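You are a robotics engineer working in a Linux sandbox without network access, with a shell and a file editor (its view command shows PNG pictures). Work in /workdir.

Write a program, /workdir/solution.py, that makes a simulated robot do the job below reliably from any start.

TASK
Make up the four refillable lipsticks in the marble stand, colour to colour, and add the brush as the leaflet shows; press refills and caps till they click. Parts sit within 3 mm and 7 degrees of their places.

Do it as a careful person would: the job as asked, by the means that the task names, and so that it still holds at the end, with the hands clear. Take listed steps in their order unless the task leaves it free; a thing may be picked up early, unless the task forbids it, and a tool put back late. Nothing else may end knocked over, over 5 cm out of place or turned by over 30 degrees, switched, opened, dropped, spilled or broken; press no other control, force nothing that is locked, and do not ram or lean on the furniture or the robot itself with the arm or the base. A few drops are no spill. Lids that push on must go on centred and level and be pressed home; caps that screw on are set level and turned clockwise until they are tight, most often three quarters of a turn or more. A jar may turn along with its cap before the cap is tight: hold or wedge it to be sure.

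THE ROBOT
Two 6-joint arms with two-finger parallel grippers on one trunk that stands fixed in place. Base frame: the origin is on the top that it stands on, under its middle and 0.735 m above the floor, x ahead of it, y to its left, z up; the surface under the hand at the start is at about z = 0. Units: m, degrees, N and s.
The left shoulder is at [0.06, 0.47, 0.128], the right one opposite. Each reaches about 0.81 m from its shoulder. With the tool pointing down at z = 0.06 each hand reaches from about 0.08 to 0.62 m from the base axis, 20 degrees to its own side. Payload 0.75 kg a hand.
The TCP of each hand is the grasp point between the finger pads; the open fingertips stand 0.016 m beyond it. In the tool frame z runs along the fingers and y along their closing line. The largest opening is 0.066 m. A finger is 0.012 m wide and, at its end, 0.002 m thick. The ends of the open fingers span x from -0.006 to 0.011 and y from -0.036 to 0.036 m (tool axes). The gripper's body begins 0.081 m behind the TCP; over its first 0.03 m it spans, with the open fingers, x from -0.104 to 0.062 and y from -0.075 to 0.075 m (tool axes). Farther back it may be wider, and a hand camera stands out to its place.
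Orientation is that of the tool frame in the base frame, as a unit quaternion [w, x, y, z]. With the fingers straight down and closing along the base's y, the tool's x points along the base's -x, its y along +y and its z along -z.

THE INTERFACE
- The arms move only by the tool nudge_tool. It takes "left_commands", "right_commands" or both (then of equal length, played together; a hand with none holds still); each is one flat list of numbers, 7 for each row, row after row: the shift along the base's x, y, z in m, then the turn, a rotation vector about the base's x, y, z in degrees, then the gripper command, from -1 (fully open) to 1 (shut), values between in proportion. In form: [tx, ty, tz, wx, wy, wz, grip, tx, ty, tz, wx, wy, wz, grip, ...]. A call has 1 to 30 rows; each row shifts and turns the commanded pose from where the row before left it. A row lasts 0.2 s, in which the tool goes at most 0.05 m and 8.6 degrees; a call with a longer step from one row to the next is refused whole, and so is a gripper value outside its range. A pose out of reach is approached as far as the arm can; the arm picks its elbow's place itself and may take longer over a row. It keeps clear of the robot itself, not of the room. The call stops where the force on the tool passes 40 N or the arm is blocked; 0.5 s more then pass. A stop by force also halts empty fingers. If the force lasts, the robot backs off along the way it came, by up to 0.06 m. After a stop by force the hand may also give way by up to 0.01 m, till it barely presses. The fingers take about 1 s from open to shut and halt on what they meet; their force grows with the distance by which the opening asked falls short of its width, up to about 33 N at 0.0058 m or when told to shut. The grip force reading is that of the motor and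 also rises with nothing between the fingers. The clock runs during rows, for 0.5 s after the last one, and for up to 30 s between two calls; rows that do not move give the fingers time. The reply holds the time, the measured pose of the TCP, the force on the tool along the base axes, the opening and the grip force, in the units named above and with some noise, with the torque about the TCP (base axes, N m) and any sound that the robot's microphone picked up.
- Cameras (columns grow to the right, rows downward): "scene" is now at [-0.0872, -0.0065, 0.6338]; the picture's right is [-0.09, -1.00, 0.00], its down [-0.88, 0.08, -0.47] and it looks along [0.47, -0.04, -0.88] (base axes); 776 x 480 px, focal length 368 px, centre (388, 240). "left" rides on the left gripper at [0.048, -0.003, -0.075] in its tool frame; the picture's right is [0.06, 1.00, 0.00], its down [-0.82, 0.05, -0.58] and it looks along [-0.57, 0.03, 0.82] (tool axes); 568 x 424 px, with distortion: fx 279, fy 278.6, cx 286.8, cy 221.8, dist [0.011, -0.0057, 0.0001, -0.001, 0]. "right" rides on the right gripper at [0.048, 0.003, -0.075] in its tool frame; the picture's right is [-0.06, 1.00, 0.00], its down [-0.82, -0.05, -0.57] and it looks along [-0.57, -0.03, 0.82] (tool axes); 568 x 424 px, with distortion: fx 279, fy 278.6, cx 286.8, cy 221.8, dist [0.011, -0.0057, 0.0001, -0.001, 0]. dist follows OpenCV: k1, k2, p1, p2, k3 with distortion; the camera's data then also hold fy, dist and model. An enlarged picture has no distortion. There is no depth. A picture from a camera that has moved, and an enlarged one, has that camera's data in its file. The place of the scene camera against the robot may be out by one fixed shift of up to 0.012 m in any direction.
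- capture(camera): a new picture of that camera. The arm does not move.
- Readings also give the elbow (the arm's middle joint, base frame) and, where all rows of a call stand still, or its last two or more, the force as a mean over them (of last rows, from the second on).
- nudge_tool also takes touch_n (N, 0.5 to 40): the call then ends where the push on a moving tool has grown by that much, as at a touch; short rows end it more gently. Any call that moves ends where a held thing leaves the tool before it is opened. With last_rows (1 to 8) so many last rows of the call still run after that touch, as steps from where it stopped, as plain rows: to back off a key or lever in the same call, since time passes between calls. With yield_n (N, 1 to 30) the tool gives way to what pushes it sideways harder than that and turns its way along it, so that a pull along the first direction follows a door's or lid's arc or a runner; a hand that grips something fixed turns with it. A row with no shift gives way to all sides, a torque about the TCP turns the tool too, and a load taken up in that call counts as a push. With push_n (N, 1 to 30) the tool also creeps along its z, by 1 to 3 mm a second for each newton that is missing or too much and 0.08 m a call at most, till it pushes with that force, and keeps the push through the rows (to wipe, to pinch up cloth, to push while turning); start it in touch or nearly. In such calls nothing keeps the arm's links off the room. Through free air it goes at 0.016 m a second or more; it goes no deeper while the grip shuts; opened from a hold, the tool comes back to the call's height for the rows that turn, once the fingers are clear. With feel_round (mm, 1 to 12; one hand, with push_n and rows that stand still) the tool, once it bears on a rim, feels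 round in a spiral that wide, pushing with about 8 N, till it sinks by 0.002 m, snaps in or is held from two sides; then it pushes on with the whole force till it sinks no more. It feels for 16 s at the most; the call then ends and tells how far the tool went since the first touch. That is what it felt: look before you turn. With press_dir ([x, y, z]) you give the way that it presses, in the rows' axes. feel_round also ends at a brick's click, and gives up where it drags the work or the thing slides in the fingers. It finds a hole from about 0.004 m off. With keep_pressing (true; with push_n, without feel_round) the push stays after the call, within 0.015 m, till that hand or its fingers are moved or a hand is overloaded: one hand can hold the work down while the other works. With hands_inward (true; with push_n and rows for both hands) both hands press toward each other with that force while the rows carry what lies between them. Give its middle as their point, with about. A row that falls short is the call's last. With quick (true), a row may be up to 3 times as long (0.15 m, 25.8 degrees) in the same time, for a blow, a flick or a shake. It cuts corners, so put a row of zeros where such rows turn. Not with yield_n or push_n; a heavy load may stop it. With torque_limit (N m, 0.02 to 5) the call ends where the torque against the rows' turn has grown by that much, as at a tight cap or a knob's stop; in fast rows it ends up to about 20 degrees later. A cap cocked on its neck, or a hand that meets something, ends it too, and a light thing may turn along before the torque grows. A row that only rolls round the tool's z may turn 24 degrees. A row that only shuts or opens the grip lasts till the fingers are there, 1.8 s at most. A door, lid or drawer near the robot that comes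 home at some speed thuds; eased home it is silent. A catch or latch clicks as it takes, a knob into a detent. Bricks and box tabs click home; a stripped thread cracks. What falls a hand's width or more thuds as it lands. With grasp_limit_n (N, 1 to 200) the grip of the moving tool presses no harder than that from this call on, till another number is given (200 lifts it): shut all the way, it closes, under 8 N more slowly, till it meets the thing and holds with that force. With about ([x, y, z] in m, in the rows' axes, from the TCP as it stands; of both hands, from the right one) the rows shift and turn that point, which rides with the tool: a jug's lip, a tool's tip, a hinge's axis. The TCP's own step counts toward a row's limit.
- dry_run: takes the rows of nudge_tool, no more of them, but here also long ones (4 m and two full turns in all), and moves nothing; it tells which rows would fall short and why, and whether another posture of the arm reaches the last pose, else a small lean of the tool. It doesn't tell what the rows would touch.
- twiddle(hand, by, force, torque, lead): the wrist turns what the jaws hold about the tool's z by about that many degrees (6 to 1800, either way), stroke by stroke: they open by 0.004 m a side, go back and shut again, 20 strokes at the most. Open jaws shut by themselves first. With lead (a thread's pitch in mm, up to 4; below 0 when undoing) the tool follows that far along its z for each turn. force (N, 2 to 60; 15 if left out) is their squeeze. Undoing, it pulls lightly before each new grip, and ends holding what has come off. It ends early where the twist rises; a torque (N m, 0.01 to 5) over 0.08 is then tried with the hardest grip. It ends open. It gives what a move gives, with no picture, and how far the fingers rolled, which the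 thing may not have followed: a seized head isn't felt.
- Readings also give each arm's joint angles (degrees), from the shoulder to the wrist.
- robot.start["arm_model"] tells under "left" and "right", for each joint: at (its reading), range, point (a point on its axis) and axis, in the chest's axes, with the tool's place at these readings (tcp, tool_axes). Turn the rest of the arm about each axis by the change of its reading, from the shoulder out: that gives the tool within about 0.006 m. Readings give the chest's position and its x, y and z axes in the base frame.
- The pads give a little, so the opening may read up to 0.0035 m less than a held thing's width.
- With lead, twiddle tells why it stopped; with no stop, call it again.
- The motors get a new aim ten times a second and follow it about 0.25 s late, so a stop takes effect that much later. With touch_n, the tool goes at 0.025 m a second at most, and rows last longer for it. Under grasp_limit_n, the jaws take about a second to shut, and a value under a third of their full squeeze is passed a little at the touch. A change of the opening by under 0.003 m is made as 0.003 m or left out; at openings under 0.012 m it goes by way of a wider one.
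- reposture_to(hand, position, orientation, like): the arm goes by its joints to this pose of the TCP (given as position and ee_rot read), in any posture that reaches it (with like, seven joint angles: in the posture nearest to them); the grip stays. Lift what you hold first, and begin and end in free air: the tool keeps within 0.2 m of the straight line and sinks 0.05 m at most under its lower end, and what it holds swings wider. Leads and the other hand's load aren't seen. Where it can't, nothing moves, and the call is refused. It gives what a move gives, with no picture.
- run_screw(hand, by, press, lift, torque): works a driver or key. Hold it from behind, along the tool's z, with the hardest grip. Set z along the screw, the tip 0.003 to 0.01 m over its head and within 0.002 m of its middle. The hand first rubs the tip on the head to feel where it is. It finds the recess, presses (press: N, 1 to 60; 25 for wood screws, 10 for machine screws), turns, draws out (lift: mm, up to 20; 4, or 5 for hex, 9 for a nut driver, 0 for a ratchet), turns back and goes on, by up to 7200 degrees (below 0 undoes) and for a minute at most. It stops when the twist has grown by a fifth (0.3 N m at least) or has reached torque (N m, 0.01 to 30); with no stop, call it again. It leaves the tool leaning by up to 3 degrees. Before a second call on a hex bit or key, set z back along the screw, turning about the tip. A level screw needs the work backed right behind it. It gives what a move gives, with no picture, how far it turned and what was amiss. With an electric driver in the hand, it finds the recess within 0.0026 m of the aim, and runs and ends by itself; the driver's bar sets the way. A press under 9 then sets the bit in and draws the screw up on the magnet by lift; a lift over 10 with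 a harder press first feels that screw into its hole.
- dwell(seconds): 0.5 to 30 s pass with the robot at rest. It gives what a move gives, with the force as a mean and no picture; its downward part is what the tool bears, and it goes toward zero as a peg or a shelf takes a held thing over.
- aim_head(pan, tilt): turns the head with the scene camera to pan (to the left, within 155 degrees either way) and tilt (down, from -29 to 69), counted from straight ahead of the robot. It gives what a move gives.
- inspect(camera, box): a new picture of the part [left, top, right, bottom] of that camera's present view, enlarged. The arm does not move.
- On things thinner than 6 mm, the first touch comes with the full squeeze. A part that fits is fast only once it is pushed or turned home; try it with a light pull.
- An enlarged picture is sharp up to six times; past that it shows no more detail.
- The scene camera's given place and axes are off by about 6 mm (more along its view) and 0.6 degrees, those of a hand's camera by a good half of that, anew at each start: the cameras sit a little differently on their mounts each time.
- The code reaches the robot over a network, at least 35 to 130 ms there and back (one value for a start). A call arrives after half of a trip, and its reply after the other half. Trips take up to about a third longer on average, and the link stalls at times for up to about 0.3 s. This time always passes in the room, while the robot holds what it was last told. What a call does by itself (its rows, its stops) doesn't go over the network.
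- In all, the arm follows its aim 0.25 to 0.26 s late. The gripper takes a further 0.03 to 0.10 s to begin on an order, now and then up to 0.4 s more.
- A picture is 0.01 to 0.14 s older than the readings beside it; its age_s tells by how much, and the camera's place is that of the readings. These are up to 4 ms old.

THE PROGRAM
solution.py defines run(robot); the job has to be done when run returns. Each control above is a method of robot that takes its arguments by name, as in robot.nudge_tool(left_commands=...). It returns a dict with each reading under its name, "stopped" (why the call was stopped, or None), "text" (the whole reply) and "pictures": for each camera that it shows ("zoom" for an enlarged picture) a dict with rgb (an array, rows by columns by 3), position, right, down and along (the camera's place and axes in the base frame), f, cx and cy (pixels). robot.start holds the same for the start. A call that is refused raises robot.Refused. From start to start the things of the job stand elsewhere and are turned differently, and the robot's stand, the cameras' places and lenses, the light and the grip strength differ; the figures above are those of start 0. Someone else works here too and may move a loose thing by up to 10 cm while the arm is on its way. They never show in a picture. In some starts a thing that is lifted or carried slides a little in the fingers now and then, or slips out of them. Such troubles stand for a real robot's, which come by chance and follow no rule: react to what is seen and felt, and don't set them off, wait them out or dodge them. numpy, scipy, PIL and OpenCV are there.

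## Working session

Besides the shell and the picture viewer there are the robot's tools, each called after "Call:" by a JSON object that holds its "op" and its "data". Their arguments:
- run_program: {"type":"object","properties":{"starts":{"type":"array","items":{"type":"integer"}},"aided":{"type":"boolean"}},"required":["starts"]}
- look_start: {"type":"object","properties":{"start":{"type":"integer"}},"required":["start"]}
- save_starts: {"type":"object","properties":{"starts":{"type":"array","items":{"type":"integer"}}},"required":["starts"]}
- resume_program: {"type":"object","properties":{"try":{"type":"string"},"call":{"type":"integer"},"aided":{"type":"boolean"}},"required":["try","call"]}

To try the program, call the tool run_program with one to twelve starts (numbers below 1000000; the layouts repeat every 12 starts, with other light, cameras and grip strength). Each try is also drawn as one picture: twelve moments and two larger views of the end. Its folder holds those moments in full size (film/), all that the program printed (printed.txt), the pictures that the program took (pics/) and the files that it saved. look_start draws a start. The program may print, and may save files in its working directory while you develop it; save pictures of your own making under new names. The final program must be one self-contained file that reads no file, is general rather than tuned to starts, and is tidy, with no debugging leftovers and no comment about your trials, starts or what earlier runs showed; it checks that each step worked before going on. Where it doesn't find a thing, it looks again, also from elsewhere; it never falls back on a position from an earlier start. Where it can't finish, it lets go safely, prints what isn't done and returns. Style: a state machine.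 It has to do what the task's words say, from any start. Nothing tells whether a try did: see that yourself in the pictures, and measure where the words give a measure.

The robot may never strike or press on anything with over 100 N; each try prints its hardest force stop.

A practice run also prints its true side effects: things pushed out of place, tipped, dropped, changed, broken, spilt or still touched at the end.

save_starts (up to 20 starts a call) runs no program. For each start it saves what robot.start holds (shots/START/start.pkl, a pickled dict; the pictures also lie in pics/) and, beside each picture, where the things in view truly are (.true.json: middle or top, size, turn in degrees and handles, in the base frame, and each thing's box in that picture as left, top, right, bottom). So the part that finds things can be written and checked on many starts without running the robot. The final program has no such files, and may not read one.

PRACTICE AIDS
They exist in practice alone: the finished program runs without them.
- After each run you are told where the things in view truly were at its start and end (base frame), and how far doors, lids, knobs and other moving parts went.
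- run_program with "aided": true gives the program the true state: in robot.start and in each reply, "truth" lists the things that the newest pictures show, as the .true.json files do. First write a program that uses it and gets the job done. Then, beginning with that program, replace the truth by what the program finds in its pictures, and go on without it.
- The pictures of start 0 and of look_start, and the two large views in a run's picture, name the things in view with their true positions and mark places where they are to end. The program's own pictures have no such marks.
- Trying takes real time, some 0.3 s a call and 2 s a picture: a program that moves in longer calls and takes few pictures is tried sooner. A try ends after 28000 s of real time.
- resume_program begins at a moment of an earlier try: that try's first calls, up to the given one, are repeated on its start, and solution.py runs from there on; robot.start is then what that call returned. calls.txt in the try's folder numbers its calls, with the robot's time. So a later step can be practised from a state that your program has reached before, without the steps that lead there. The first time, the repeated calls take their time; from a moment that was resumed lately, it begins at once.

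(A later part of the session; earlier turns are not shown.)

```bash
cd /workdir && ls && wc -l src/*.py && cat build.sh && cat src/geom.py src/shapes.py
```

```text
__pycache__
an1.py
an2.py
an3.py
an4.py
an5.py
an6.py
an7.py
an8.py
an9.py
base0.py
bl.py
build.sh
cal1.py
cal2.py
cal3.py
dev.py
e.py
e2.py
fr.py
hid.pkl
kin0.py
lg.sh
mont.py
mv.py
pics
plot.py
runs
shots
show.py
solution.py
src
standfits.pkl
start0
sv.py
t.py
t2.py
v
vis0.py
  171 src/arm.py
   46 src/devlog.py
  148 src/find.py
   95 src/geom.py
  611 src/job.py
  104 src/plan.py
  187 src/shapes.py
  243 src/vision.py
    7 src/x_brush.py
    7 src/x_case.py
 1619 total
#!/bin/bash
# dev build: modules + given experiment files
cd /workdir; cat src/geom.py src/shapes.py src/vision.py src/find.py src/arm.py src/plan.py src/job.py "$@" > solution.py; python3 -m py_compile solution.py
import itertools
from collections import namedtuple

import cv2
import numpy as np
from scipy.ndimage import gaussian_filter1d, maximum_filter
from scipy.optimize import least_squares
from scipy.spatial.transform import Rotation

MM = 0.001
DEG = np.pi / 180
X, Y, Z = np.eye(3)


# ---------------------------------------------------------------- geometry

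def unit(v):
    v = np.asarray(v, float)
    return v / np.maximum(np.linalg.norm(v, axis=-1, keepdims=True), 1e-12)


def norm(v):
    return float(np.linalg.norm(v))


def rot(vector):
    return Rotation.from_rotvec(vector).as_matrix()


def rotvec(R):
    return Rotation.from_matrix(R).as_rotvec()


def angle(a, b):
    return float(np.arccos(np.clip(unit(a) @ unit(b), -1, 1)))


def swing(a, b):
    """The least rotation that takes direction a to direction b."""
    axis = np.cross(a, b)
    if norm(axis) < 1e-9:
        axis = np.cross(a, X if abs(unit(a)[0]) < 0.9 else Y)
    return rot(unit(axis) * angle(a, b))


def pose(R, p):
    T = np.eye(4)
    T[:3, :3], T[:3, 3] = R, p
    return T


def shift(p):
    return pose(np.eye(3), p)


def spun(degrees):
    return pose(rot(Z * degrees * DEG), 0)


def levelled(T):
    """The same pose of a round part, turned about its axis till its y lies level."""
    return pose(rot(Z * heading(T[:3, 2])) @ rot(Y * angle(T[:3, 2], Z)), T[:3, 3])


def inv(T):
    return pose(T[:3, :3].T, -T[:3, :3].T @ T[:3, 3])


def apply(T, points):
    return np.asarray(points) @ T[:3, :3].T + T[:3, 3]


def nudged(T, step, pivot):
    """T shifted by step[:3] and turned by step[3:] about the pivot."""
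    R = rot(step[3:])
    return pose(R, pivot + step[:3] - R @ pivot) @ T


def twist(goal, now):
    """Shift and rotation vector that take pose now to pose goal."""
    return np.r_[goal[:3, 3] - now[:3, 3], rotvec(goal[:3, :3] @ now[:3, :3].T)]


def cheapest(options):
    return min(options, key=lambda option: option[0])


def heading(v):
    return float(np.arctan2(v[1], v[0]))


def wrap(a):
    return (a + np.pi) % (2 * np.pi) - np.pi


# ---------------------------------------------------------------- what the things look like

COLOURS = ("ruby", "coral", "petal", "plum")
GOLD, BLACK, HAIR, NOTHING, OWN, SHEEN = range(4, 10)         # materials; 0 to 3 are the colours
TINTS = unit([(160, 35, 45), (200, 95, 55), (195, 105, 155), (75, 30, 75), (170, 145, 70), (1, 1, 1),
              (160, 115, 70), (1, 1, 1)])


class Edges:
    """Points on edges with their tangents, and what changes across each: the tint, and the brightness,
    either in a known sense (light) or in any sense (contrast)."""

    def __init__(self, points, tangents, tint=(0, 0, 0), light=0, contrast=0):
        count = len(points)
        self.table = np.c_[points, np.broadcast_to(tangents, (count, 3)), np.broadcast_to(tint, (count, 3)),
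                           np.broadcast_to(light, count), np.broadcast_to(contrast, count)]

    @staticmethod
    def join(pieces):
        return np.vstack([piece.table for piece in pieces])


class Turned:
    """A round part. Its outline is given as (radius, height, material of the next stretch), in mm from its foot;
    edges above the height 'exact' are not the same all round and are left out."""

    def __init__(self, outline, colour=None, exact=np.inf):
        table = np.array(outline, float)
        self.r, self.z, self.exact = table[:, 0] * MM, table[:, 1] * MM, exact * MM
        self.material = np.array([colour if m == OWN else m for m in table[:-1, 2]] + [NOTHING], int)
        self.shown = sorted(set(self.material) - {HAIR, NOTHING})
        self.radius, self.length = self.r.max(), self.z.max()
        self.inward = np.r_[np.diff(self.z) < 0, False]
        self.lacquered = (self.material < GOLD) & (self.r > 10 * MM)
        self.middle = self.length / 2 * Z
        self.box = np.array(list(itertools.product(*[(-self.radius, self.radius)] * 2, (0, self.length))))
        self.hull = np.array([(r * np.cos(a), r * np.sin(a), z) for r, z in zip(self.r, self.z)
                              for a in np.arange(12) * np.pi / 6])

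    def cast(self, eye, rays):
        """Where each ray from the eye meets the part (all in the part's frame): the depth, the outline's stretch
        (-1 for none) and how squarely the ray falls on it."""
        d = rays.reshape(-1, 1, 3)
        r0, z0, dr, dz = self.r[:-1], self.z[:-1], np.diff(self.r), np.diff(self.z)
        dz = np.where(np.abs(dz) < 2e-6, 2e-6, dz)
        slope = dr / dz
        at_eye, rate = r0 + slope * (eye[2] - z0), slope * d[..., 2]
        a = d[..., 0] ** 2 + d[..., 1] ** 2 - rate ** 2
        b = d[..., 0] * eye[0] + d[..., 1] * eye[1] - rate * at_eye
        root = b * b - a * (eye[0] ** 2 + eye[1] ** 2 - at_eye ** 2)
        depth = np.full(a.shape, np.inf)
        for sign in (-1, 1):
            t = (-b + sign * np.sqrt(np.maximum(root, 0))) / np.where(a == 0, 1e-12, a)
            along = (eye[2] + t * d[..., 2] - z0) / dz
            depth = np.where((root >= 0) & (t > 0) & (along >= 0) & (along <= 1), np.minimum(t, depth), depth)
        first, depth, d = depth.argmin(1), depth.min(1), d[:, 0]
        out = unit(eye[:2] + np.minimum(depth, 1e3)[:, None] * d[:, :2])
        square = np.abs((unit(np.c_[out * dz[first, None], -dr[first]]) * unit(d)).sum(1))
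        return [v.reshape(rays.shape[:-1]) for v in (depth, np.where(np.isfinite(depth), first, -1), square)]

    def paint(self, eye, rays):
        """The material that each ray sees. Lacquer seen at a glancing angle shows a sheen instead of its colour."""
        _, stretch, square = self.cast(eye, rays)
        return np.where(self.lacquered[stretch] & (square < 0.5), SHEEN, self.material[stretch])

    def lines(self, eye):
        """Points and tangents on the part's circles and on its flanks as seen from the eye."""
        facing, reach = heading(eye), np.hypot(eye[0], eye[1])
        turn = facing + np.arange(48) * np.pi / 24
        out, side = np.c_[np.cos(turn), np.sin(turn), 0 * turn], np.c_[-np.sin(turn), np.cos(turn), 0 * turn]
        points = [(r * out + z * Z)[::1 if r > 6 * MM else 2] for r, z in zip(self.r, self.z) if r > MM]
        tangents = [side[::48 // len(circle)] for circle in points]
        for r0, r1, z0, z1 in zip(self.r, self.r[1:], self.z, self.z[1:]):
            if z1 - z0 > 2.5 * MM:
                slope = (r1 - r0) / (z1 - z0)
                spread = np.arccos(np.clip((r0 + slope * (eye[2] - z0)) / max(reach, 1e-6), -1, 1))
                share = np.linspace(0, 1, int((z1 - z0) / (1.8 * MM)) + 3)[1:-1, None]
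                for a in (facing - spread, facing + spread):
                    out = np.array([np.cos(a), np.sin(a), 0])
                    run = (r1 - r0) * out + (z1 - z0) * Z
                    points.append(r0 * out + z0 * Z + share * run)
                    tangents.append(np.tile(unit(run), (len(share), 1)))
        return np.vstack(points), np.vstack(tangents)

    def edges(self, eye):
        points, tangents = self.lines(eye)
        rays = points - eye
        across = unit(np.cross(rays, tangents)) * 0.04 * MM
        depth, stretch, square = self.cast(eye, np.array([rays - across, rays + across]))
        (a, b), sheen = self.material[stretch], self.lacquered[stretch] & (square < 0.5)
        crease = (a == b) & (np.abs(square[0] - square[1]) > 0.25) & (sheen[0] != sheen[1])
        mirrored = (self.inward[stretch] & (self.material[stretch] == GOLD) & (square < 0.4)).any(0)
        unhidden = depth.max(0) > 1 - 0.4 * MM / np.linalg.norm(rays, axis=1)
        a, b = np.where(crease & sheen, NOTHING, [a, b])
        outline, dark = (a == NOTHING) | (b == NOTHING), (a == BLACK) * 1.0 - (b == BLACK)
        tint = unit(TINTS[b] - TINTS[a]) * np.where(outline, 0.5, 0.8)[:, None]
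        table = Edges(points, tangents, tint, dark, np.where(outline, 0.6, 0.3) * (dark == 0)).table
        self.seen = (a != b) & unhidden & ~mirrored & (points[:, 2] <= self.exact)  #DEV
        return table[(a != b) & unhidden & ~mirrored & (points[:, 2] <= self.exact)]


class Stand:
    """The top of the marble stand: x runs from the ruby socket to the brush's hole, z is up."""

    height, half_size = 26 * MM, np.array([125, 35]) * MM
    sockets = np.array([(-96, 6, 0), (-46, 6, 0), (4, 6, 0), (54, 6, 0), (100, 6, 0)]) * MM
    labels = sockets[:4] + np.array([0, -30.5, 0.1]) * MM
    label_half, label_round = np.array([18.65, 6.75]) * MM, 4.5 * MM
    bores, chamfer = np.array([12.6] * 4 + [5.6]) * MM, 1.4 * MM
    shown, middle = [0, 1, 2, 3], labels.mean(0)
    box = np.array(list(itertools.product((-120, 78), (-36, -13), (0,)))) * MM

    def paint(self, eye, rays):
        depth = -eye[2] / np.minimum(rays[..., 2], -1e-6)
        spot = eye[:2] + depth[..., None] * rays[..., :2]
        material = np.full(depth.shape, NOTHING)
        for colour, label in enumerate(self.labels):
            beyond = np.maximum(np.abs(spot - label[:2]) - self.label_half + self.label_round, 0)
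            material[np.linalg.norm(beyond, axis=-1) < self.label_round] = colour
        return material

    def edges(self, eye):
        pieces = []
        (a, b), r = self.label_half - self.label_round, self.label_round
        along = np.linspace(-a, a, 12)[:, None] * X - (b + r) * Y
        turn = np.array([-65, -40, -15, 0, 0, 15, 40, 65]) * DEG
        corner = np.c_[a + r * np.cos(turn), np.repeat([-b, b], 4) + r * np.sin(turn), 0 * turn]
        for label, tint in zip(self.labels, TINTS):
            for k in (1, -1):
                pieces.append(Edges(label + k * along, -k * X, -unit(TINTS[NOTHING] - tint), -0.3))
                pieces.append(Edges(label + k * corner, k * np.c_[np.sin(turn), -np.cos(turn), 0 * turn],
                                    -unit(TINTS[NOTHING] - tint), -0.3))
        turn = np.arange(24) * np.pi / 12
        out, side = np.c_[np.cos(turn), np.sin(turn), 0 * turn], np.c_[-np.sin(turn), np.cos(turn), 0 * turn]
        for socket, bore in zip(self.sockets, self.bores):
            pieces.append(Edges(socket + (bore + self.chamfer) * out, side, light=1))
            pieces.append(Edges(socket + bore * out - self.chamfer * Z, side, light=1))
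        wood = unit(TINTS[GOLD] - TINTS[NOTHING])
        for k in (1, -1):
            for normal, run, (reach, half) in ((Y, -X, self.half_size[::-1]), (X, Y, self.half_size)):
                if k * normal @ eye < reach:
                    spots = np.arange(4 * MM - half, half - 3 * MM, 4 * MM)[:, None] * run + k * reach * normal
                    pieces.append(Edges(spots, k * run, wood, -0.5))
        return Edges.join(pieces)


class Fingers:
    """The outlines of the two fingertips in the tool's frame, at a given opening."""

    middle = np.array([3.5, 0, 16]) * MM

    def __init__(self, gap):
        self.gap = gap
        finger = [(x, y + gap / 2 / MM, 16 - s) for s in (0, 8, 16, 26, 40, 60)
                  for x in (-1.5 - 0.36 * s, 3.5 - 0.08 * s, 8.5 + 0.192 * s) for y in (0.1 * s, 1.6 + 0.46 * s)]
        self.wedges = [np.array(finger) * [MM, k * MM, MM] for k in (1, -1)]
        self.hulls = [np.vstack([wedge, np.array([(x, k * (60 + gap / 2 / MM), -44) for x in (-23, 20)]) * MM])
                      for wedge, k in zip(self.wedges, (1, -1))]

    def edges(self, eye=None):
        front, back = np.array([8.5, -0.1, 16]) * MM, np.array([-1.5, -0.1, 16]) * MM
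        outer, inner = np.array([0.192, 0.46, -1]), np.array([-0.36, 0.101, -1])
        share = np.linspace(0.05, 1, 16)[:, None]
        points = np.vstack([front + 1.63 * MM * Y + 26 * MM * share * outer,
                            front + share[1:-1] * (back - front), back + 36 * MM * share * inner])
        tangents = np.repeat([-unit(outer), -X, unit(inner)], (16, 14, 16), axis=0)
        return Edges.join(Edges((points + self.gap / 2 * Y) * [1, k, 1], k * tangents * [1, k, 1], light=1)
                          for k in (1, -1))


OUTLINES = {
    "case": [(0, 0, OWN), (11.6, 0, OWN), (12, 0.4, OWN), (12, 26.4, GOLD), (12, 30, GOLD), (10.7, 30, GOLD),
             (9.35, 28.5, OWN), (9.1, 28, OWN), (9.1, 14, OWN), (0, 14, OWN)],
    "refill": [(0, 0, OWN), (7.3, 0, OWN), (8.5, 1.2, OWN), (8.5, 15.4, GOLD), (8.5, 40.6, GOLD), (7.55, 42.4, OWN),
               (6.4, 42.4, OWN), (6.4, 49, OWN), (3, 55, OWN), (0, 56, OWN)],
    "cap": [(0, 44, OWN), (9, 44, OWN), (9, 1.4, GOLD), (10.5, 0, GOLD), (11.6, 0, GOLD), (12, 0.4, GOLD),
            (12, 3.9, OWN), (12, 46.1, OWN), (11.1, 47, OWN), (7.55, 47.2, GOLD), (6.25, 47.2, OWN), (0, 47.2, OWN)],
    "brush": [(0, 0, BLACK), (3.8, 0, BLACK), (5, 1.2, BLACK), (5, 87.7, GOLD), (4.8, 87.7, GOLD), (3.85, 110, GOLD),
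              (2.3, 110, HAIR), (2.75, 116, HAIR), (0.7, 126, HAIR), (0, 126, HAIR)],
}
STAND = Stand()


def shape_of(kind, colour):
    return Turned(OUTLINES[kind], colour, exact={"refill": 42.5, "brush": 110}.get(kind, np.inf))
```

```bash
cd /workdir && cat src/vision.py
```

```text
# ---------------------------------------------------------------- pictures

def ramp(x, middle, width):
    return np.clip((x - middle) / width + 0.5, 0, 1)


def band(x, low, high, width):
    return ramp(x, low, width) * ramp(-x, -high, width)


def tint_of(rgb):
    return 300 * rgb / (np.linalg.norm(rgb, axis=-1, keepdims=True) + 30)


def likeness(table, change, tint):
    """How much changes of colour and of tint (point, place, channel) look like each point's expected edge."""
    return (np.einsum("nmc,nc->nm", tint, table[:, 6:9]) + table[:, 9:10] * change.sum(2) / np.sqrt(3)
            + table[:, 10:11] * np.linalg.norm(change, axis=2))


class View:
    """One picture with its lens. Poses handed to it are in the camera's frame."""

    def __init__(self, picture, white=(1, 1, 1)):
        self.rgb = picture["rgb"]
        self.size = np.array(self.rgb.shape[1::-1])
        self.image = cv2.GaussianBlur(self.rgb / np.float32(white), (0, 0), 0.7)
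        self.hidden = np.zeros(self.rgb.shape[:2], np.uint8)
        self.ground = shift(10 * Z) @ pose(rot(np.pi * X), 0)      # edges under this frame's x-y plane are ignored
        self.f, self.centre = picture["f"], np.array([picture["cx"], picture["cy"]]) - 0.5
        axes = np.array([picture[k] for k in ("right", "down", "along")]).T
        self.given = pose(Rotation.from_matrix(axes).as_matrix(), picture["position"])
        hue, vivid, value = cv2.split(cv2.cvtColor(self.image / 255, cv2.COLOR_RGB2HSV))
        hue = (hue + 180) % 360 - 180
        lit = ramp(vivid * value, 0.02, 0.02)
        self.maps = [band(hue, -12, 6, 6) * ramp(vivid, 0.48, 0.16) * lit,
                     band(hue, 6, 28, 6) * ramp(vivid, 0.4, 0.12) * lit,
                     band(hue, -40, -11, 6) * band(vivid, 0.15, 0.75, 0.1) * lit,
                     band(hue, -95, -40, 8) * ramp(vivid, 0.22, 0.14) * lit * ramp(-value, -0.65, 0.2),
                     band(hue, 34, 62, 6) * ramp(vivid, 0.3, 0.12) * lit,
                     ramp(-value, -0.24, 0.1)]

    def project(self, points):
        points = np.asarray(points)
        return points[..., :2] / np.maximum(points[..., 2:], 5 * MM) * self.f + self.centre

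    def rays(self, pixels):
        flat = (np.asarray(pixels, float) - self.centre) / self.f
        return np.concatenate([flat, np.ones_like(flat[..., :1])], -1)

    def holds(self, pixels, margin=4):
        return ((pixels > margin) & (pixels < self.size - 1 - margin)).all(-1)

    def normals(self, points, tangents):
        pixels = self.project(points)
        run = unit(self.project(points + 1e-5 * tangents) - pixels)
        return pixels, run[:, ::-1] * [-1, 1]

    def find_edges(self, pixels, normals, table, reach):
        """Offsets along the normals, and strengths, of the three edges near each point that are most like its own."""
        steps = np.arange(-reach - 3, reach + 3.01, 0.5)
        line = pixels[:, None] + steps[:, None] * normals[:, None]
        aside = normals[:, None, ::-1] * [-1.3, 1.3]
        profile = sum(cv2.remap(self.image, np.float32(line + k * aside), None, cv2.INTER_LINEAR,
                                borderMode=cv2.BORDER_REPLICATE) for k in (-1, 0, 1)) / 3
        change, tint = (2 * gaussian_filter1d(p, 1.4, axis=1, order=1) for p in (profile, tint_of(profile)))
        strength, slope = gaussian_filter1d(likeness(table, change, tint), 1, axis=1)[:, 1:-1], np.linalg.norm(change, axis=2)
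        before, here, after = slope[:, :-2], slope[:, 1:-1], slope[:, 2:]
        peaks = strength * ((here > before) & (here >= after) & (strength > 1) & (np.abs(steps[1:-1]) <= reach))
        best = np.argsort(-peaks, axis=1)[:, :3]
        before, here, after, peaks = (np.take_along_axis(a, best, 1) for a in (before, here, after, peaks))
        return steps[1:-1][best] + 0.25 * (before - after) / np.minimum(before - 2 * here + after, -1e-3), peaks

    def paint(self, shape, T, pixels):
        back = inv(T)
        return shape.paint(back[:3, 3], self.rays(pixels) @ back[:3, :3].T)

    def match(self, shape, T, radius):
        """Slide the shape's colours over the picture by up to radius (m). Returns their best overlap and that pose."""
        middle = apply(T, shape.middle)
        if middle[2] < 20 * MM:
            return 0.0, T
        per_mm = self.f * MM / middle[2]
        step = max(1, round(0.9 * per_mm))
        rim, reach = int(np.ceil(2.5 * per_mm / step)), int(np.ceil(radius / MM * per_mm / step))
        corners, cells = self.project(apply(T, shape.box)) / step, self.size // step
        low = np.maximum(corners.min(0).astype(int) - rim, -reach)
        high = np.minimum(corners.max(0).astype(int) + rim + 2, cells + reach)
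        if (high - low).min() < 3:
            return 0.0, T
        grid = np.stack(np.meshgrid(*map(np.arange, low, high)), -1)
        painted = self.paint(shape, T, (grid + 0.5) * step - 0.5)
        around = cv2.dilate(np.float32(painted != NOTHING), np.ones((2 * rim + 1, 2 * rim + 1))) * (painted != SHEEN)
        start, stop = np.clip(low - reach, 0, cells), np.clip(high + reach, 0, cells)
        if (stop - start).min() < 1:
            return 0.0, T
        pad = list(zip(start - low + reach, high + reach - stop))[::-1]
        overlap, total, weights = 0, 1e-3, [np.float32(painted == m) for m in shape.shown]
        for material, wanted in zip(shape.shown, weights):
            cut = self.maps[material][start[1] * step:stop[1] * step, start[0] * step:stop[0] * step]
            seen = np.pad(cv2.resize(cut, tuple(stop - start), interpolation=cv2.INTER_AREA), pad)
            share = 1 / np.sqrt(wanted.sum() + 0.05 * around.sum() + 1)
            overlap += 2 * share * cv2.matchTemplate(seen, wanted, cv2.TM_CCORR)
            total += share * (cv2.matchTemplate(seen, around, cv2.TM_CCORR) + wanted.sum())
        _, score, _, best = cv2.minMaxLoc(overlap / total)
        return score, shift(np.r_[(np.array(best) - reach) * step * middle[2] / self.f, 0]) @ T

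    def purity(self, shape, T):
        """How much of the colour seen where the shape should be coloured is the right one."""
        corners = self.project(apply(T, shape.box))
        low, high = np.clip([corners.min(0), corners.max(0)], 0, self.size - 1).astype(int)
        columns, rows = (v.ravel() for v in np.meshgrid(*(np.arange(a, b + 1, 3) for a, b in zip(low, high))))
        painted = self.paint(shape, T, np.c_[columns, rows])
        seen = np.array([layer[rows, columns] for layer in self.maps[:GOLD]]) * (painted < GOLD)
        return float(((seen * (painted == np.arange(GOLD)[:, None])).sum() + 2) / (seen.sum() + 2))

    def hide(self, bodies):
        """From now on ignore edges behind these convex bodies, each given by its points."""
        self.hidden = np.zeros_like(self.hidden)
        for points in bodies:
            if points[:, 2].max() > 10 * MM:
                hull = cv2.convexHull(np.int32(np.clip(self.project(points), -5000, 5000)))
                cv2.fillConvexPoly(self.hidden, hull, 1)
                cv2.polylines(self.hidden, [hull], True, 1, 7)

    def shows(self, points):
        pixels = self.project(points)
        columns, rows = np.clip(pixels, 0, self.size - 1).astype(int).T
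        return (self.holds(pixels) & (points[:, 2] > 20 * MM) & (self.hidden[rows, columns] == 0)
                & ((points - self.ground[:3, 3]) @ self.ground[:3, 2] > 0))

    def erase(self, points, materials, margin):
        """Take these materials out of the picture within a margin (m) of a convex body, given by its points."""
        if points[:, 2].min() > 10 * MM:
            hull = cv2.convexHull(np.int32(np.clip(self.project(points), -5000, 5000)))
            for material in materials:
                cv2.fillConvexPoly(self.maps[material], hull, 0)
                cv2.polylines(self.maps[material], [hull], True, 0, int(2 * margin * self.f / points[:, 2].mean()) + 1)

    def search(self, shape, guesses, radius):
        """The best match over several guesses at the pose."""
        _, T = max((self.match(shape, T, radius) for T in guesses), key=lambda found: found[0])
        return self.match(shape, T, min(radius, 5 * MM))

    def snap(self, shape, T, across, along):
        """Try all shifts up to these distances across and along the line of sight; the three that fit the edges best."""
        table, middle = shape.edges(inv(T)[:3, 3]), apply(T, shape.middle)
        table = table[self.shows(apply(T, table[:, :3]))]
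        points = apply(T, table[:, :3])
        if len(points) < 20 or middle[2] < 20 * MM:
            return [T]
        normals = self.normals(points, table[:, 3:6] @ T[:3, :3].T)[1][:, None]
        cell = max(0.6 * MM, 1.2 * middle[2] / self.f)
        blur = 0.6 * cell * self.f / middle[2]
        grid = np.array(np.meshgrid(*(np.arange(-round(r / d), round(r / d) + 1) * d for r, d in
                                      ((across, cell), (across, cell), (along, 4 * cell))), indexing="ij"))
        shifts = grid.reshape(3, -1).T @ np.array([X, Y, unit(middle)])
        pixels, image = self.project(points[:, None] + shifts), cv2.GaussianBlur(self.image, (0, 0), blur)
        a, b = ([cv2.remap(layer, np.float32(pixels + k * blur * normals), None, cv2.INTER_LINEAR,
                           borderMode=cv2.BORDER_REPLICATE) for layer in (image, tint_of(image))] for k in (-1, 1))
        strength = likeness(table, b[0] - a[0], b[1] - a[1])
        score = (strength / (np.abs(strength) + 25)).sum(0).reshape(grid.shape[1:])
        peaks = (score * (score == maximum_filter(score, 3))).ravel()
        return [shift(shifts[k]) @ T for k in np.argsort(-peaks)[:3]]

    def locate(self, shape, T, across, along, trust, prior=None):
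        """The shape's exact pose near T, and the share of its edges that are seen there."""
        scale, prior = self.f * MM / max(apply(T, shape.middle)[2], 30 * MM), T if prior is None else prior
        reaches = np.array([1.2, 0.8, 0.5, 0.25]) * scale + 2
        return max((self.fit(shape, start, reaches, trust, prior)
                    for start in self.snap(shape, T, across, along)), key=lambda found: found[1])

    def fit(self, shape, T, reaches, trust, prior=None):
        """Draw the shape's edges onto those of the picture, looking less far (reaches, pixels) in each round.

        trust (6 x 6) holds the pose to the prior, as a shift of the shape's middle and a turn about it.
        Returns the pose and the share of edges that fit."""
        prior, share = T if prior is None else prior, 0.0
        for reach in reaches:
            table = shape.edges(inv(T)[:3, 3])
            points, pivot = apply(T, table[:, :3]), apply(T, shape.middle)
            pixels, normals = self.normals(points, table[:, 3:6] @ T[:3, :3].T)
            use = self.shows(points)
            if use.sum() < 20:
                return T, 0.0
            table, points, pixels, normals = table[use], points[use], pixels[use], normals[use]
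            offsets, strength = self.find_edges(pixels, normals, table, reach)
            pull = np.c_[normals, -(normals * (pixels - self.centre)).sum(1) / self.f] * self.f / points[:, 2:]
            J = np.c_[pull, np.cross(points - pivot, pull)]
            merit = strength / (strength + 5) * np.sqrt(strength / (strength.max(1, keepdims=True) + 1e-6))
            drift = np.r_[pivot - apply(prior, shape.middle), twist(T, prior)[3:]]
            step = np.zeros(6)
            for spread in np.geomspace(0.6 * reach, max(0.55, 0.15 * reach), 7):
                likely = merit * np.exp(-0.5 * ((offsets - (J @ step)[:, None]) / spread) ** 2)
                likely /= likely.sum(1, keepdims=True) + 0.15
                weight = 0.25 / spread ** 2
                step = np.linalg.solve(weight * (J.T * likely.sum(1)) @ J + trust,
                                       weight * J.T @ (likely * offsets).sum(1) - trust @ drift)
            T, share = nudged(T, step, pivot), float(np.mean(likely.sum(1) > 0.4))
            self.trace = pixels + normals * (J @ step)[:, None], likely.sum(1)  #DEV
        return T, share


def trust(position, turn, frame=np.eye(3)):
    """Weights for a pose known to within these shifts (mm) and turns (degrees) along the frame's axes."""
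    weights = np.zeros((6, 6))
    weights[:3, :3] = frame / (np.ones(3) * position * MM) ** 2 @ frame.T
    weights[3:, 3:] = frame / (np.ones(3) * turn * DEG) ** 2 @ frame.T
    return weights


def find_fingers(view, tool, gap):
    """The tool's pose in its camera's frame, from the fingertips in the picture."""
    fingers = Fingers(gap)
    table = fingers.edges()
    bright = cv2.GaussianBlur(np.log(view.image.mean(2) + 15), (0, 0), 2)
    shifts = np.array(list(itertools.product(np.arange(-12, 12.1, 0.8), np.arange(-12, 12.1, 0.8),
                                             np.arange(-14, 14.1, 2)))) * MM
    points = apply(tool, table[::2, :3])
    normals = view.normals(points, table[::2, 3:6] @ tool[:3, :3].T)[1]
    pixels = np.float32(view.project(points + shifts[:, None]))
    outside, inside = (cv2.remap(bright, pixels + np.float32(k * normals), None, cv2.INTER_LINEAR,
                                 borderMode=cv2.BORDER_REPLICATE) for k in (4, -4))
    start = shift(shifts[np.clip(outside - inside, -0.6, 0.6).sum(1).argmax()]) @ tool
    return view.fit(fingers, start, (7, 4, 2.5), trust(10, 0.3), prior=tool)


def find_stand(view, T, radius):
    """The stand near pose T, by its edges or, if they don't fit within a centimetre, by its labels within the radius.
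    Returns its pose and how well it fits, from 0 to 1."""
    middle, weights = apply(T, STAND.middle), trust(30, 5)
    reaches = np.array([2.5, 1.5, 0.8, 0.3, 0]) * view.f * MM / max(middle[2], 80 * MM) + 2

    def fitted(start):
        found, share = view.fit(STAND, start, reaches, weights)
        return found, share * view.purity(STAND, found)

    best = max(map(fitted, [T] + view.snap(STAND, T, 8 * MM, 6 * MM)), key=lambda found: found[1])
    if best[1] < 0.6:
        guesses = [nudged(T, np.r_[depth * radius * unit(middle), spin * DEG * T[:3, 2]], middle)
                   for spin in (-7, -3.5, 0, 3.5, 7) for depth in (-0.5, -0.25, 0, 0.25, 0.5)]
        best = max(best, fitted(view.search(STAND, guesses, radius)[1]), key=lambda found: found[1])
    return best
```

```bash
cd /workdir && cat src/find.py src/arm.py
```

```text
# ---------------------------------------------------------------- finding things on the table

def stitch(tiles):
    """One picture from enlarged parts of the same view."""
    spots = np.array([[tiles[0][key] - tile[key] for key in ("cx", "cy")] for tile in tiles])
    width, height = (spots.max(0) + tiles[0]["rgb"].shape[1::-1]).astype(int) - 1
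    rgb = np.zeros((height, width, 3), np.uint8)
    for tile, spot in zip(tiles, spots):
        cv2.warpAffine(tile["rgb"], np.c_[np.eye(2), spot], (width, height), rgb, borderMode=cv2.BORDER_TRANSPARENT)
    return dict(tiles[0], rgb=rgb)


def at_height(camera, point, height):
    """Where the line of sight through the point meets this height."""
    eye = camera[:3, 3]
    return eye + (point - eye) * (height - eye[2]) / min(point[2] - eye[2], -1e-3)


def blobs(view, camera, material, height, least):
    """Places at this height behind the patches of a material that cover the least area (square mm), largest first."""
    mask = cv2.morphologyEx(np.uint8(view.maps[material] > 0.5), cv2.MORPH_CLOSE, np.ones((5, 5), np.uint8))
    _, _, stats, middles = cv2.connectedComponentsWithStats(mask)
    found = []
    for area, pixel in zip(stats[1:, cv2.CC_STAT_AREA], middles[1:]):
        place = at_height(camera, apply(camera, view.rays(pixel)), height)
        size = area * (apply(inv(camera), place)[2] / view.f / MM) ** 2
        if least < size < 3000 and on_table(place):
            found.append((size, place))
    return [place for _, place in sorted(found, key=lambda blob: -blob[0])]


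def on_table(place):
    return -0.13 < place[0] < 0.55 and abs(place[1]) < 0.5


def spot_stand(view, camera):
    """The stand anywhere in the picture, from pairs of its labels: its pose, or None."""
    spots = [blobs(view, camera, colour, STAND.height, 100) for colour in range(4)]
    guesses = []
    for i, j in itertools.combinations(range(4), 2):
        for a, b in itertools.product(spots[i], spots[j]):
            if abs(norm(b - a) / norm(STAND.labels[j] - STAND.labels[i]) - 1) < 0.12:
                R = rot(Z * heading(b - a))
                guesses.append(inv(camera) @ pose(R, a - R @ STAND.labels[i]))
    if not guesses:
        return None
    T, share = find_stand(view, view.search(STAND, guesses, 5 * MM)[1], 10 * MM)
    return camera @ T if share > 0.35 else None


def marble_white(view, T):
    """The colour that the camera gives to white, from the stand's top (T: its pose in the camera's frame)."""
    spots = np.array(list(itertools.product(np.arange(-120, 121, 4), np.arange(-14, 32, 4), (0,)))) * MM
    pixels = view.project(apply(T, spots))
    columns, rows = pixels[view.holds(pixels)].astype(int).T
    colours = view.rgb[rows, columns].astype(float)
    colours = colours[colours.min(1) >= np.percentile(colours.min(1), 60)]
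    return np.median(colours / (colours.mean(1, keepdims=True) + 1e-6), axis=0)


def spot_easel(view, camera):
    """The foot of the leaflet's board, a white strip with bare table before it and at its ends; x runs backward."""
    cell = 4 * MM
    plan = np.stack(np.meshgrid(np.arange(0.1, 0.6, cell), np.arange(-0.55, 0.55, cell), 0), -1)[:, :, 0]
    blue = cv2.remap(cv2.GaussianBlur(view.image[..., 2] / (view.image.sum(2) + 1), (0, 0), 2),
                     np.float32(view.project(apply(inv(camera), plan))), None, cv2.INTER_LINEAR)
    white = ramp(blue, 0.32, 0.012)
    offsets = np.stack(np.meshgrid(*[np.arange(-64, 65) * cell] * 2), -1)
    best = (0.3, None)
    for turn in np.arange(-40, 41, 2) * DEG:
        back, side = (offsets @ rot(Z * turn)[:2, :2]).transpose(2, 0, 1)
        strip, before = np.abs(back - 0.01) < 0.01, np.abs(back + 0.01) < 0.01
        zones = [(strip & piece, before & piece) for piece in (np.abs(side - s) < 0.07 for s in (-0.14, 0, 0.14))]
        zones += [(strip & (np.abs(side - s * 0.19) < 0.02), strip & (np.abs(side - s * 0.23) < 0.02)) for s in (1, -1)]
        contrasts = [cv2.filter2D(white, -1, np.float32(a / a.sum() - b / b.sum())) for a, b in zones]
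        _, score, _, (i, j) = cv2.minMaxLoc((np.min(contrasts, 0) + np.mean(contrasts, 0)) / 2)
        best = max(best, (score, pose(rot(Z * turn), plan[j, i])), key=lambda found: found[0])
    return best[1]


def resting(shape, or_standing):
    """Poses of a part that lies over the origin along x, either way up, and if wanted that of it standing there."""
    turns = [rot(Y * k * np.pi / 2) for k in (1, -1)]
    return [pose(R, shape.radius * Z - R @ shape.middle) for R in turns] + [np.eye(4)] * or_standing


def attitudes(shape):
    """The ways in which a part can rest on the table, as poses with its middle over the origin."""
    steps = 12 if shape.length < 0.1 else 36
    turns = [rot(Z * turn) @ rot(Y * np.pi / 2) for turn in np.arange(steps) * 2 * np.pi / steps]
    turns += [np.eye(3), rot(X * np.pi)] if shape.length < 0.1 else []
    return [pose(R, (shape.radius if abs(R[2, 2]) < 0.5 else shape.length / 2) * Z - R @ shape.middle) for R in turns]


def quality(view, shape, T, share):
    return float(np.sqrt(share * view.match(shape, T, MM)[0] * view.purity(shape, T)))


def refine(view, camera, shape, P, rise, turn):
    """Fit a resting part near pose P, whose height and heading are good to rise (mm) and turn (degrees).
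    Returns how well it fits, from 0 to 1, and its pose."""
    back = inv(camera)
    weights = trust([10, 10, rise], [1.5, 1.5, turn], back[:3, :3])
    T, share = view.locate(shape, back @ P, 3 * MM, 2 * rise * MM, weights)
    return quality(view, shape, T, share), camera @ T


def sight(view, camera, shape, place, floor, radius, ways=None, rise=1):
    """The likeliest of the ways in which the part may rest, at the floor's height and within the radius of a place."""
    guesses = []
    for A in ways or attitudes(shape):
        height = floor + apply(A, shape.middle)[2]
        score, T = view.match(shape, inv(camera) @ shift(at_height(camera, place, height) + (floor - height) * Z) @ A, radius)
        middle = apply(camera @ T, shape.middle)
        guesses.append((score + 0.05 * (A[2, 2] > 0.5), shift(at_height(camera, middle, height) - middle) @ camera @ T))
    guesses.sort(key=lambda guess: -guess[0])
    return max((refine(view, camera, shape, P, rise, 12) if score > 0.3 else (0, P) for score, P in guesses[:3]),
               key=lambda found: found[0])


def discern(view, camera, shape, place):
    """The part near a place, however it lies or leans: how well it fits, from 0 to 1, and its pose."""
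    back, guesses = inv(camera), []
    outward = unit(place - camera[:3, 3])
    tilts, step = ((0, 20, 40, 65, 90, 120, 180), 20) if shape.length < 0.1 else ((0, 30, 60, 76, 90, 104), 10)
    for tilt in tilts:
        for turn in range(0, 360, 360 if tilt % 180 == 0 else step * (1 + (tilt < 45))):
            R = rot(Z * turn * DEG) @ rot(Y * tilt * DEG)
            guesses.append(view.match(shape, back @ pose(R, place - R @ shape.middle), 20 * MM))
    guesses.sort(key=lambda guess: -guess[0])
    best = (0, None)
    for _, T in guesses[:8]:
        _, T = view.search(shape, [back @ shift(depth * MM * outward) @ camera @ T for depth in (-14, -7, 0, 7, 14)], 5 * MM)
        for _ in range(2):
            T, share = view.locate(shape, T, 3 * MM, 8 * MM, trust(10, 8))
        best = max(best, (quality(view, shape, T, share), camera @ T), key=lambda found: found[0])
    return best


def spots_of(view, camera, material, least=20):
    """Places, at least 20 mm apart, where the material shows."""
    places = []
    for place in blobs(view, camera, material, 20 * MM, least):
        if all(norm(place - other) > 20 * MM for other in places):
            places.append(place)
    return places


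# ---------------------------------------------------------------- arms

class Upset(Exception):
    """A move ended early, or the part has left the fingers."""


class Chain:
    """The kinematics of one arm."""

    def __init__(self, model, chest):
        self.used = [i for i, (low, high) in enumerate(model["range"]) if high > low]
        self.zero, self.limits = (np.radians(model[key])[self.used] for key in ("at", "range"))
        self.points, self.axes = np.array(model["point"])[self.used] + chest, unit(model["axis"])[self.used]
        self.tool = pose(Rotation.from_matrix(np.transpose(model["tool_axes"])).as_matrix(), model["tcp"] + chest)

    def forward(self, q):
        """The tool's pose, its Jacobian and the joints' places."""
        T, points, axes = np.eye(4), [], []
        for R, point, axis in zip(rot(self.axes * (q - self.zero)[:, None]), self.points, self.axes):
            points.append(apply(T, point))
            axes.append(T[:3, :3] @ axis)
            T = T @ pose(R, point - R @ point)
        T, points, axes = T @ self.tool, np.array(points), np.array(axes)
        return T, np.c_[np.cross(axes, T[:3, 3] - points), axes].T, points

    def solve(self, goal, q):
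        """The joint angles near q that come closest to the goal."""
        for _ in range(40):
            T, J, _ = self.forward(q)
            error = twist(goal, T)
            if np.abs(error).max() < 1e-6:
                break
            step = np.linalg.solve(J.T @ J + 1e-6 * np.eye(6), J.T @ error)
            q = q + step * min(1, 0.4 / np.abs(step).max())
        return q

    def posture(self, goal):
        """The elbow-up, unflipped posture for the goal, and how far it is from any joint's limit."""
        q = self.zero.copy()
        q[0] += self.axes[0, 2] * wrap(heading(goal[:3, 3] - self.points[0]) - heading(self.tool[:3, 3] - self.points[0]))
        q[1:5] = np.radians([15, 90, 0, 75])
        T = self.forward(q)[0]
        upright = swing(goal[:3, 2], T[:3, 2]) @ goal[:3, :3]
        q[5] += rotvec(upright @ T[:3, :3].T) @ T[:3, 2] * np.sign(self.axes[5] @ self.tool[:3, 2])
        q = wrap(self.solve(goal, q))
        if np.abs(twist(goal, self.forward(q)[0])).max() > 1e-3:
            return q, -np.pi
        return q, min((q - self.limits[:, 0]).min(), (self.limits[:, 1] - q).min(), q[4] - 10 * DEG)


class Hand:
    """One arm with its gripper and camera. Poses are true ones: the readings with their measured error taken off."""

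    widest = 66 * MM
    ignored = np.array([0.06, 0.1, 0.1, 0.08, 0.08, 0.5]) * DEG

    def __init__(self, robot, name):
        self.robot, self.name = robot, name
        self.chain = Chain(robot.start["arm_model"][name], np.array(robot.start["chest position"]))
        self.offset, self.skew = np.zeros(3), np.eye(3)
        self.friction = np.array([0.62, 1.35, 0.85, 0.2, 0.1, 0.35]) * DEG
        self.way, self.grip, self.white = np.zeros(6), -1.0, np.ones(3)
        self.calibrated = self.clicked = False
        self.least_gap = -np.inf                              # a narrower opening means that the load is lost
        self.read(robot.start)
        self.lens = View(robot.start["pictures"][name])
        self.mount = inv(self.lens.given) @ self.reading

    def read(self, reply):
        w, x, y, z = reply[self.name + "_ee_rot"]
        self.reading = pose(Rotation.from_quat([x, y, z, w]).as_matrix(), reply[self.name + "_position"])
        self.q = self.chain.solve(self.reading, np.radians(reply[self.name + "_joint angles"])[self.chain.used])
        self.gap, self.force = reply[self.name + "_finger_gap"], np.array(reply[self.name + "_force"])
        self.clicked |= any(line.startswith("heard") and ("snap" in line or "click" in line)
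                            for line in reply["text"].splitlines())
        self.reply = reply

    @property
    def tool(self):
        return self.as_true(self.reading)

    @property
    def camera(self):
        return self.tool @ inv(self.mount)

    def locate(self, camera):
        """Correct the readings so that the hand's camera has this pose."""
        tool = camera @ self.mount
        self.offset, self.skew = tool[:3, 3] - self.reading[:3, 3], tool[:3, :3] @ self.reading[:3, :3].T

    def as_true(self, T):
        return pose(self.skew @ T[:3, :3], T[:3, 3] + self.offset)

    def as_read(self, T):
        return pose(self.skew.T @ T[:3, :3], T[:3, 3] - self.offset)

    def look(self, box=(0, 0, 568, 424)):
        self.view = View(self.robot.inspect(camera=self.name, box=list(box))["pictures"]["zoom"], self.white)
        return self.view

    def play(self, steps, rests=2, **options):
        """Send rows of shifts and turns, then rest."""
        rows = [[*step[:3], *step[3:] / DEG, self.grip] for step in [*steps, *np.zeros((rests, 6))]]
        for first in range(0, len(rows), 30):
            numbers = [float(v) for row in rows[first:first + 30] for v in row]
            self.read(self.robot.nudge_tool(**{self.name + "_commands": numbers}, **options))
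            if self.reply["stopped"]:
                self.way = np.zeros(6)
            if self.reply["stopped"] or self.gap < self.least_gap:
                raise Upset(self.reply["stopped"])

    def slack(self, q):
        """How far each joint's command must change before the joint turns round; the shoulder's grows with reach."""
        reach = norm((self.chain.forward(q)[0][:3, 3] - self.chain.points[0])[:2])
        return self.friction * [1, np.clip(reach / 0.47, 0.5, 1.3), 1, 1, 1, 1]

    def follow(self, postures, **options):
        """Run through the postures, taking up the friction's slack wherever a joint turns round."""
        slack, last = self.slack(postures[-1]), self.q
        aims = [self.chain.forward(last + self.way * slack / 2)[0]]
        for q in postures:
            moves = np.abs(q - last) > self.ignored * (self.way * (q - last) <= 0)
            self.way, last = np.where(moves, np.sign(q - last), self.way), np.where(moves, q, last)
            aims.append(self.chain.forward(last + self.way * slack / 2)[0])
        steps = []
        for step in map(twist, aims[1:], aims):
            count = int(max(norm(step[:3]) / 0.048, norm(step[3:]) / (8.3 * DEG))) + 1
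            steps += [step / count] * count
        self.play(steps, **options)

    def path(self, goal, stride=0.03, bow=np.zeros(3)):
        """Postures that take the TCP to the goal along a straight line, or along one bowed out by this much."""
        goal, start, q = self.as_read(goal), self.reading, self.q
        change = twist(goal, start)
        near = norm(change[3:]) < 0.3 and norm(change[:3]) < 0.1
        end = self.chain.solve(goal, q) if near else self.chain.posture(goal)[0]
        count = int(max((norm(change[:3]) + 2 * norm(bow)) / stride, np.abs(end - q).max() / (7 * DEG))) + 1
        postures = []
        for share in np.arange(1, count + 1) / count:
            between = q + share * (end - q)
            place = start[:3, 3] + share * change[:3] + 4 * share * (1 - share) * bow
            postures.append(self.chain.solve(pose(self.chain.forward(between)[0][:3, :3], place), between))
        return postures

    def move(self, goal, stride=0.03, **options):
        self.follow(self.path(goal, stride), **options)

    def settle(self, goal, within, point=np.zeros(3), tries=6):
        """Correct the pose till the given point of the tool is within this distance of its place."""
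        for _ in range(tries):
            miss = apply(goal, point) - apply(self.tool, point)
            self.log.append(np.r_[miss / MM, twist(goal, self.tool)[3:] / DEG])  #DEV
            if norm(miss * [1, 1, 0.6]) < within and angle(goal[:3, 2], self.tool[:3, 2]) < DEG:
                return
            before, way = self.q, self.way
            wanted = self.chain.solve(self.as_read(goal), before)
            self.follow([wanted], rests=1)
            turned = (self.way * way < 0) & (np.abs(wanted - before) < 1.5 * DEG)
            short = np.clip((wanted - self.q) * self.way, -0.3 * DEG, 0.3 * DEG)
            self.friction[:3] = np.clip(self.friction + 0.4 * short * turned, 0.3 * DEG, 2 * DEG)[:3]
    log = []  #DEV

    def open(self, gap):
        self.grip, self.least_gap = float(np.clip(1 - 2 * gap / self.widest, -1, 1)), -np.inf
        self.play([], rests=3)

    def shut(self):
        self.grip = 1.0
        self.play([], rests=3)
```

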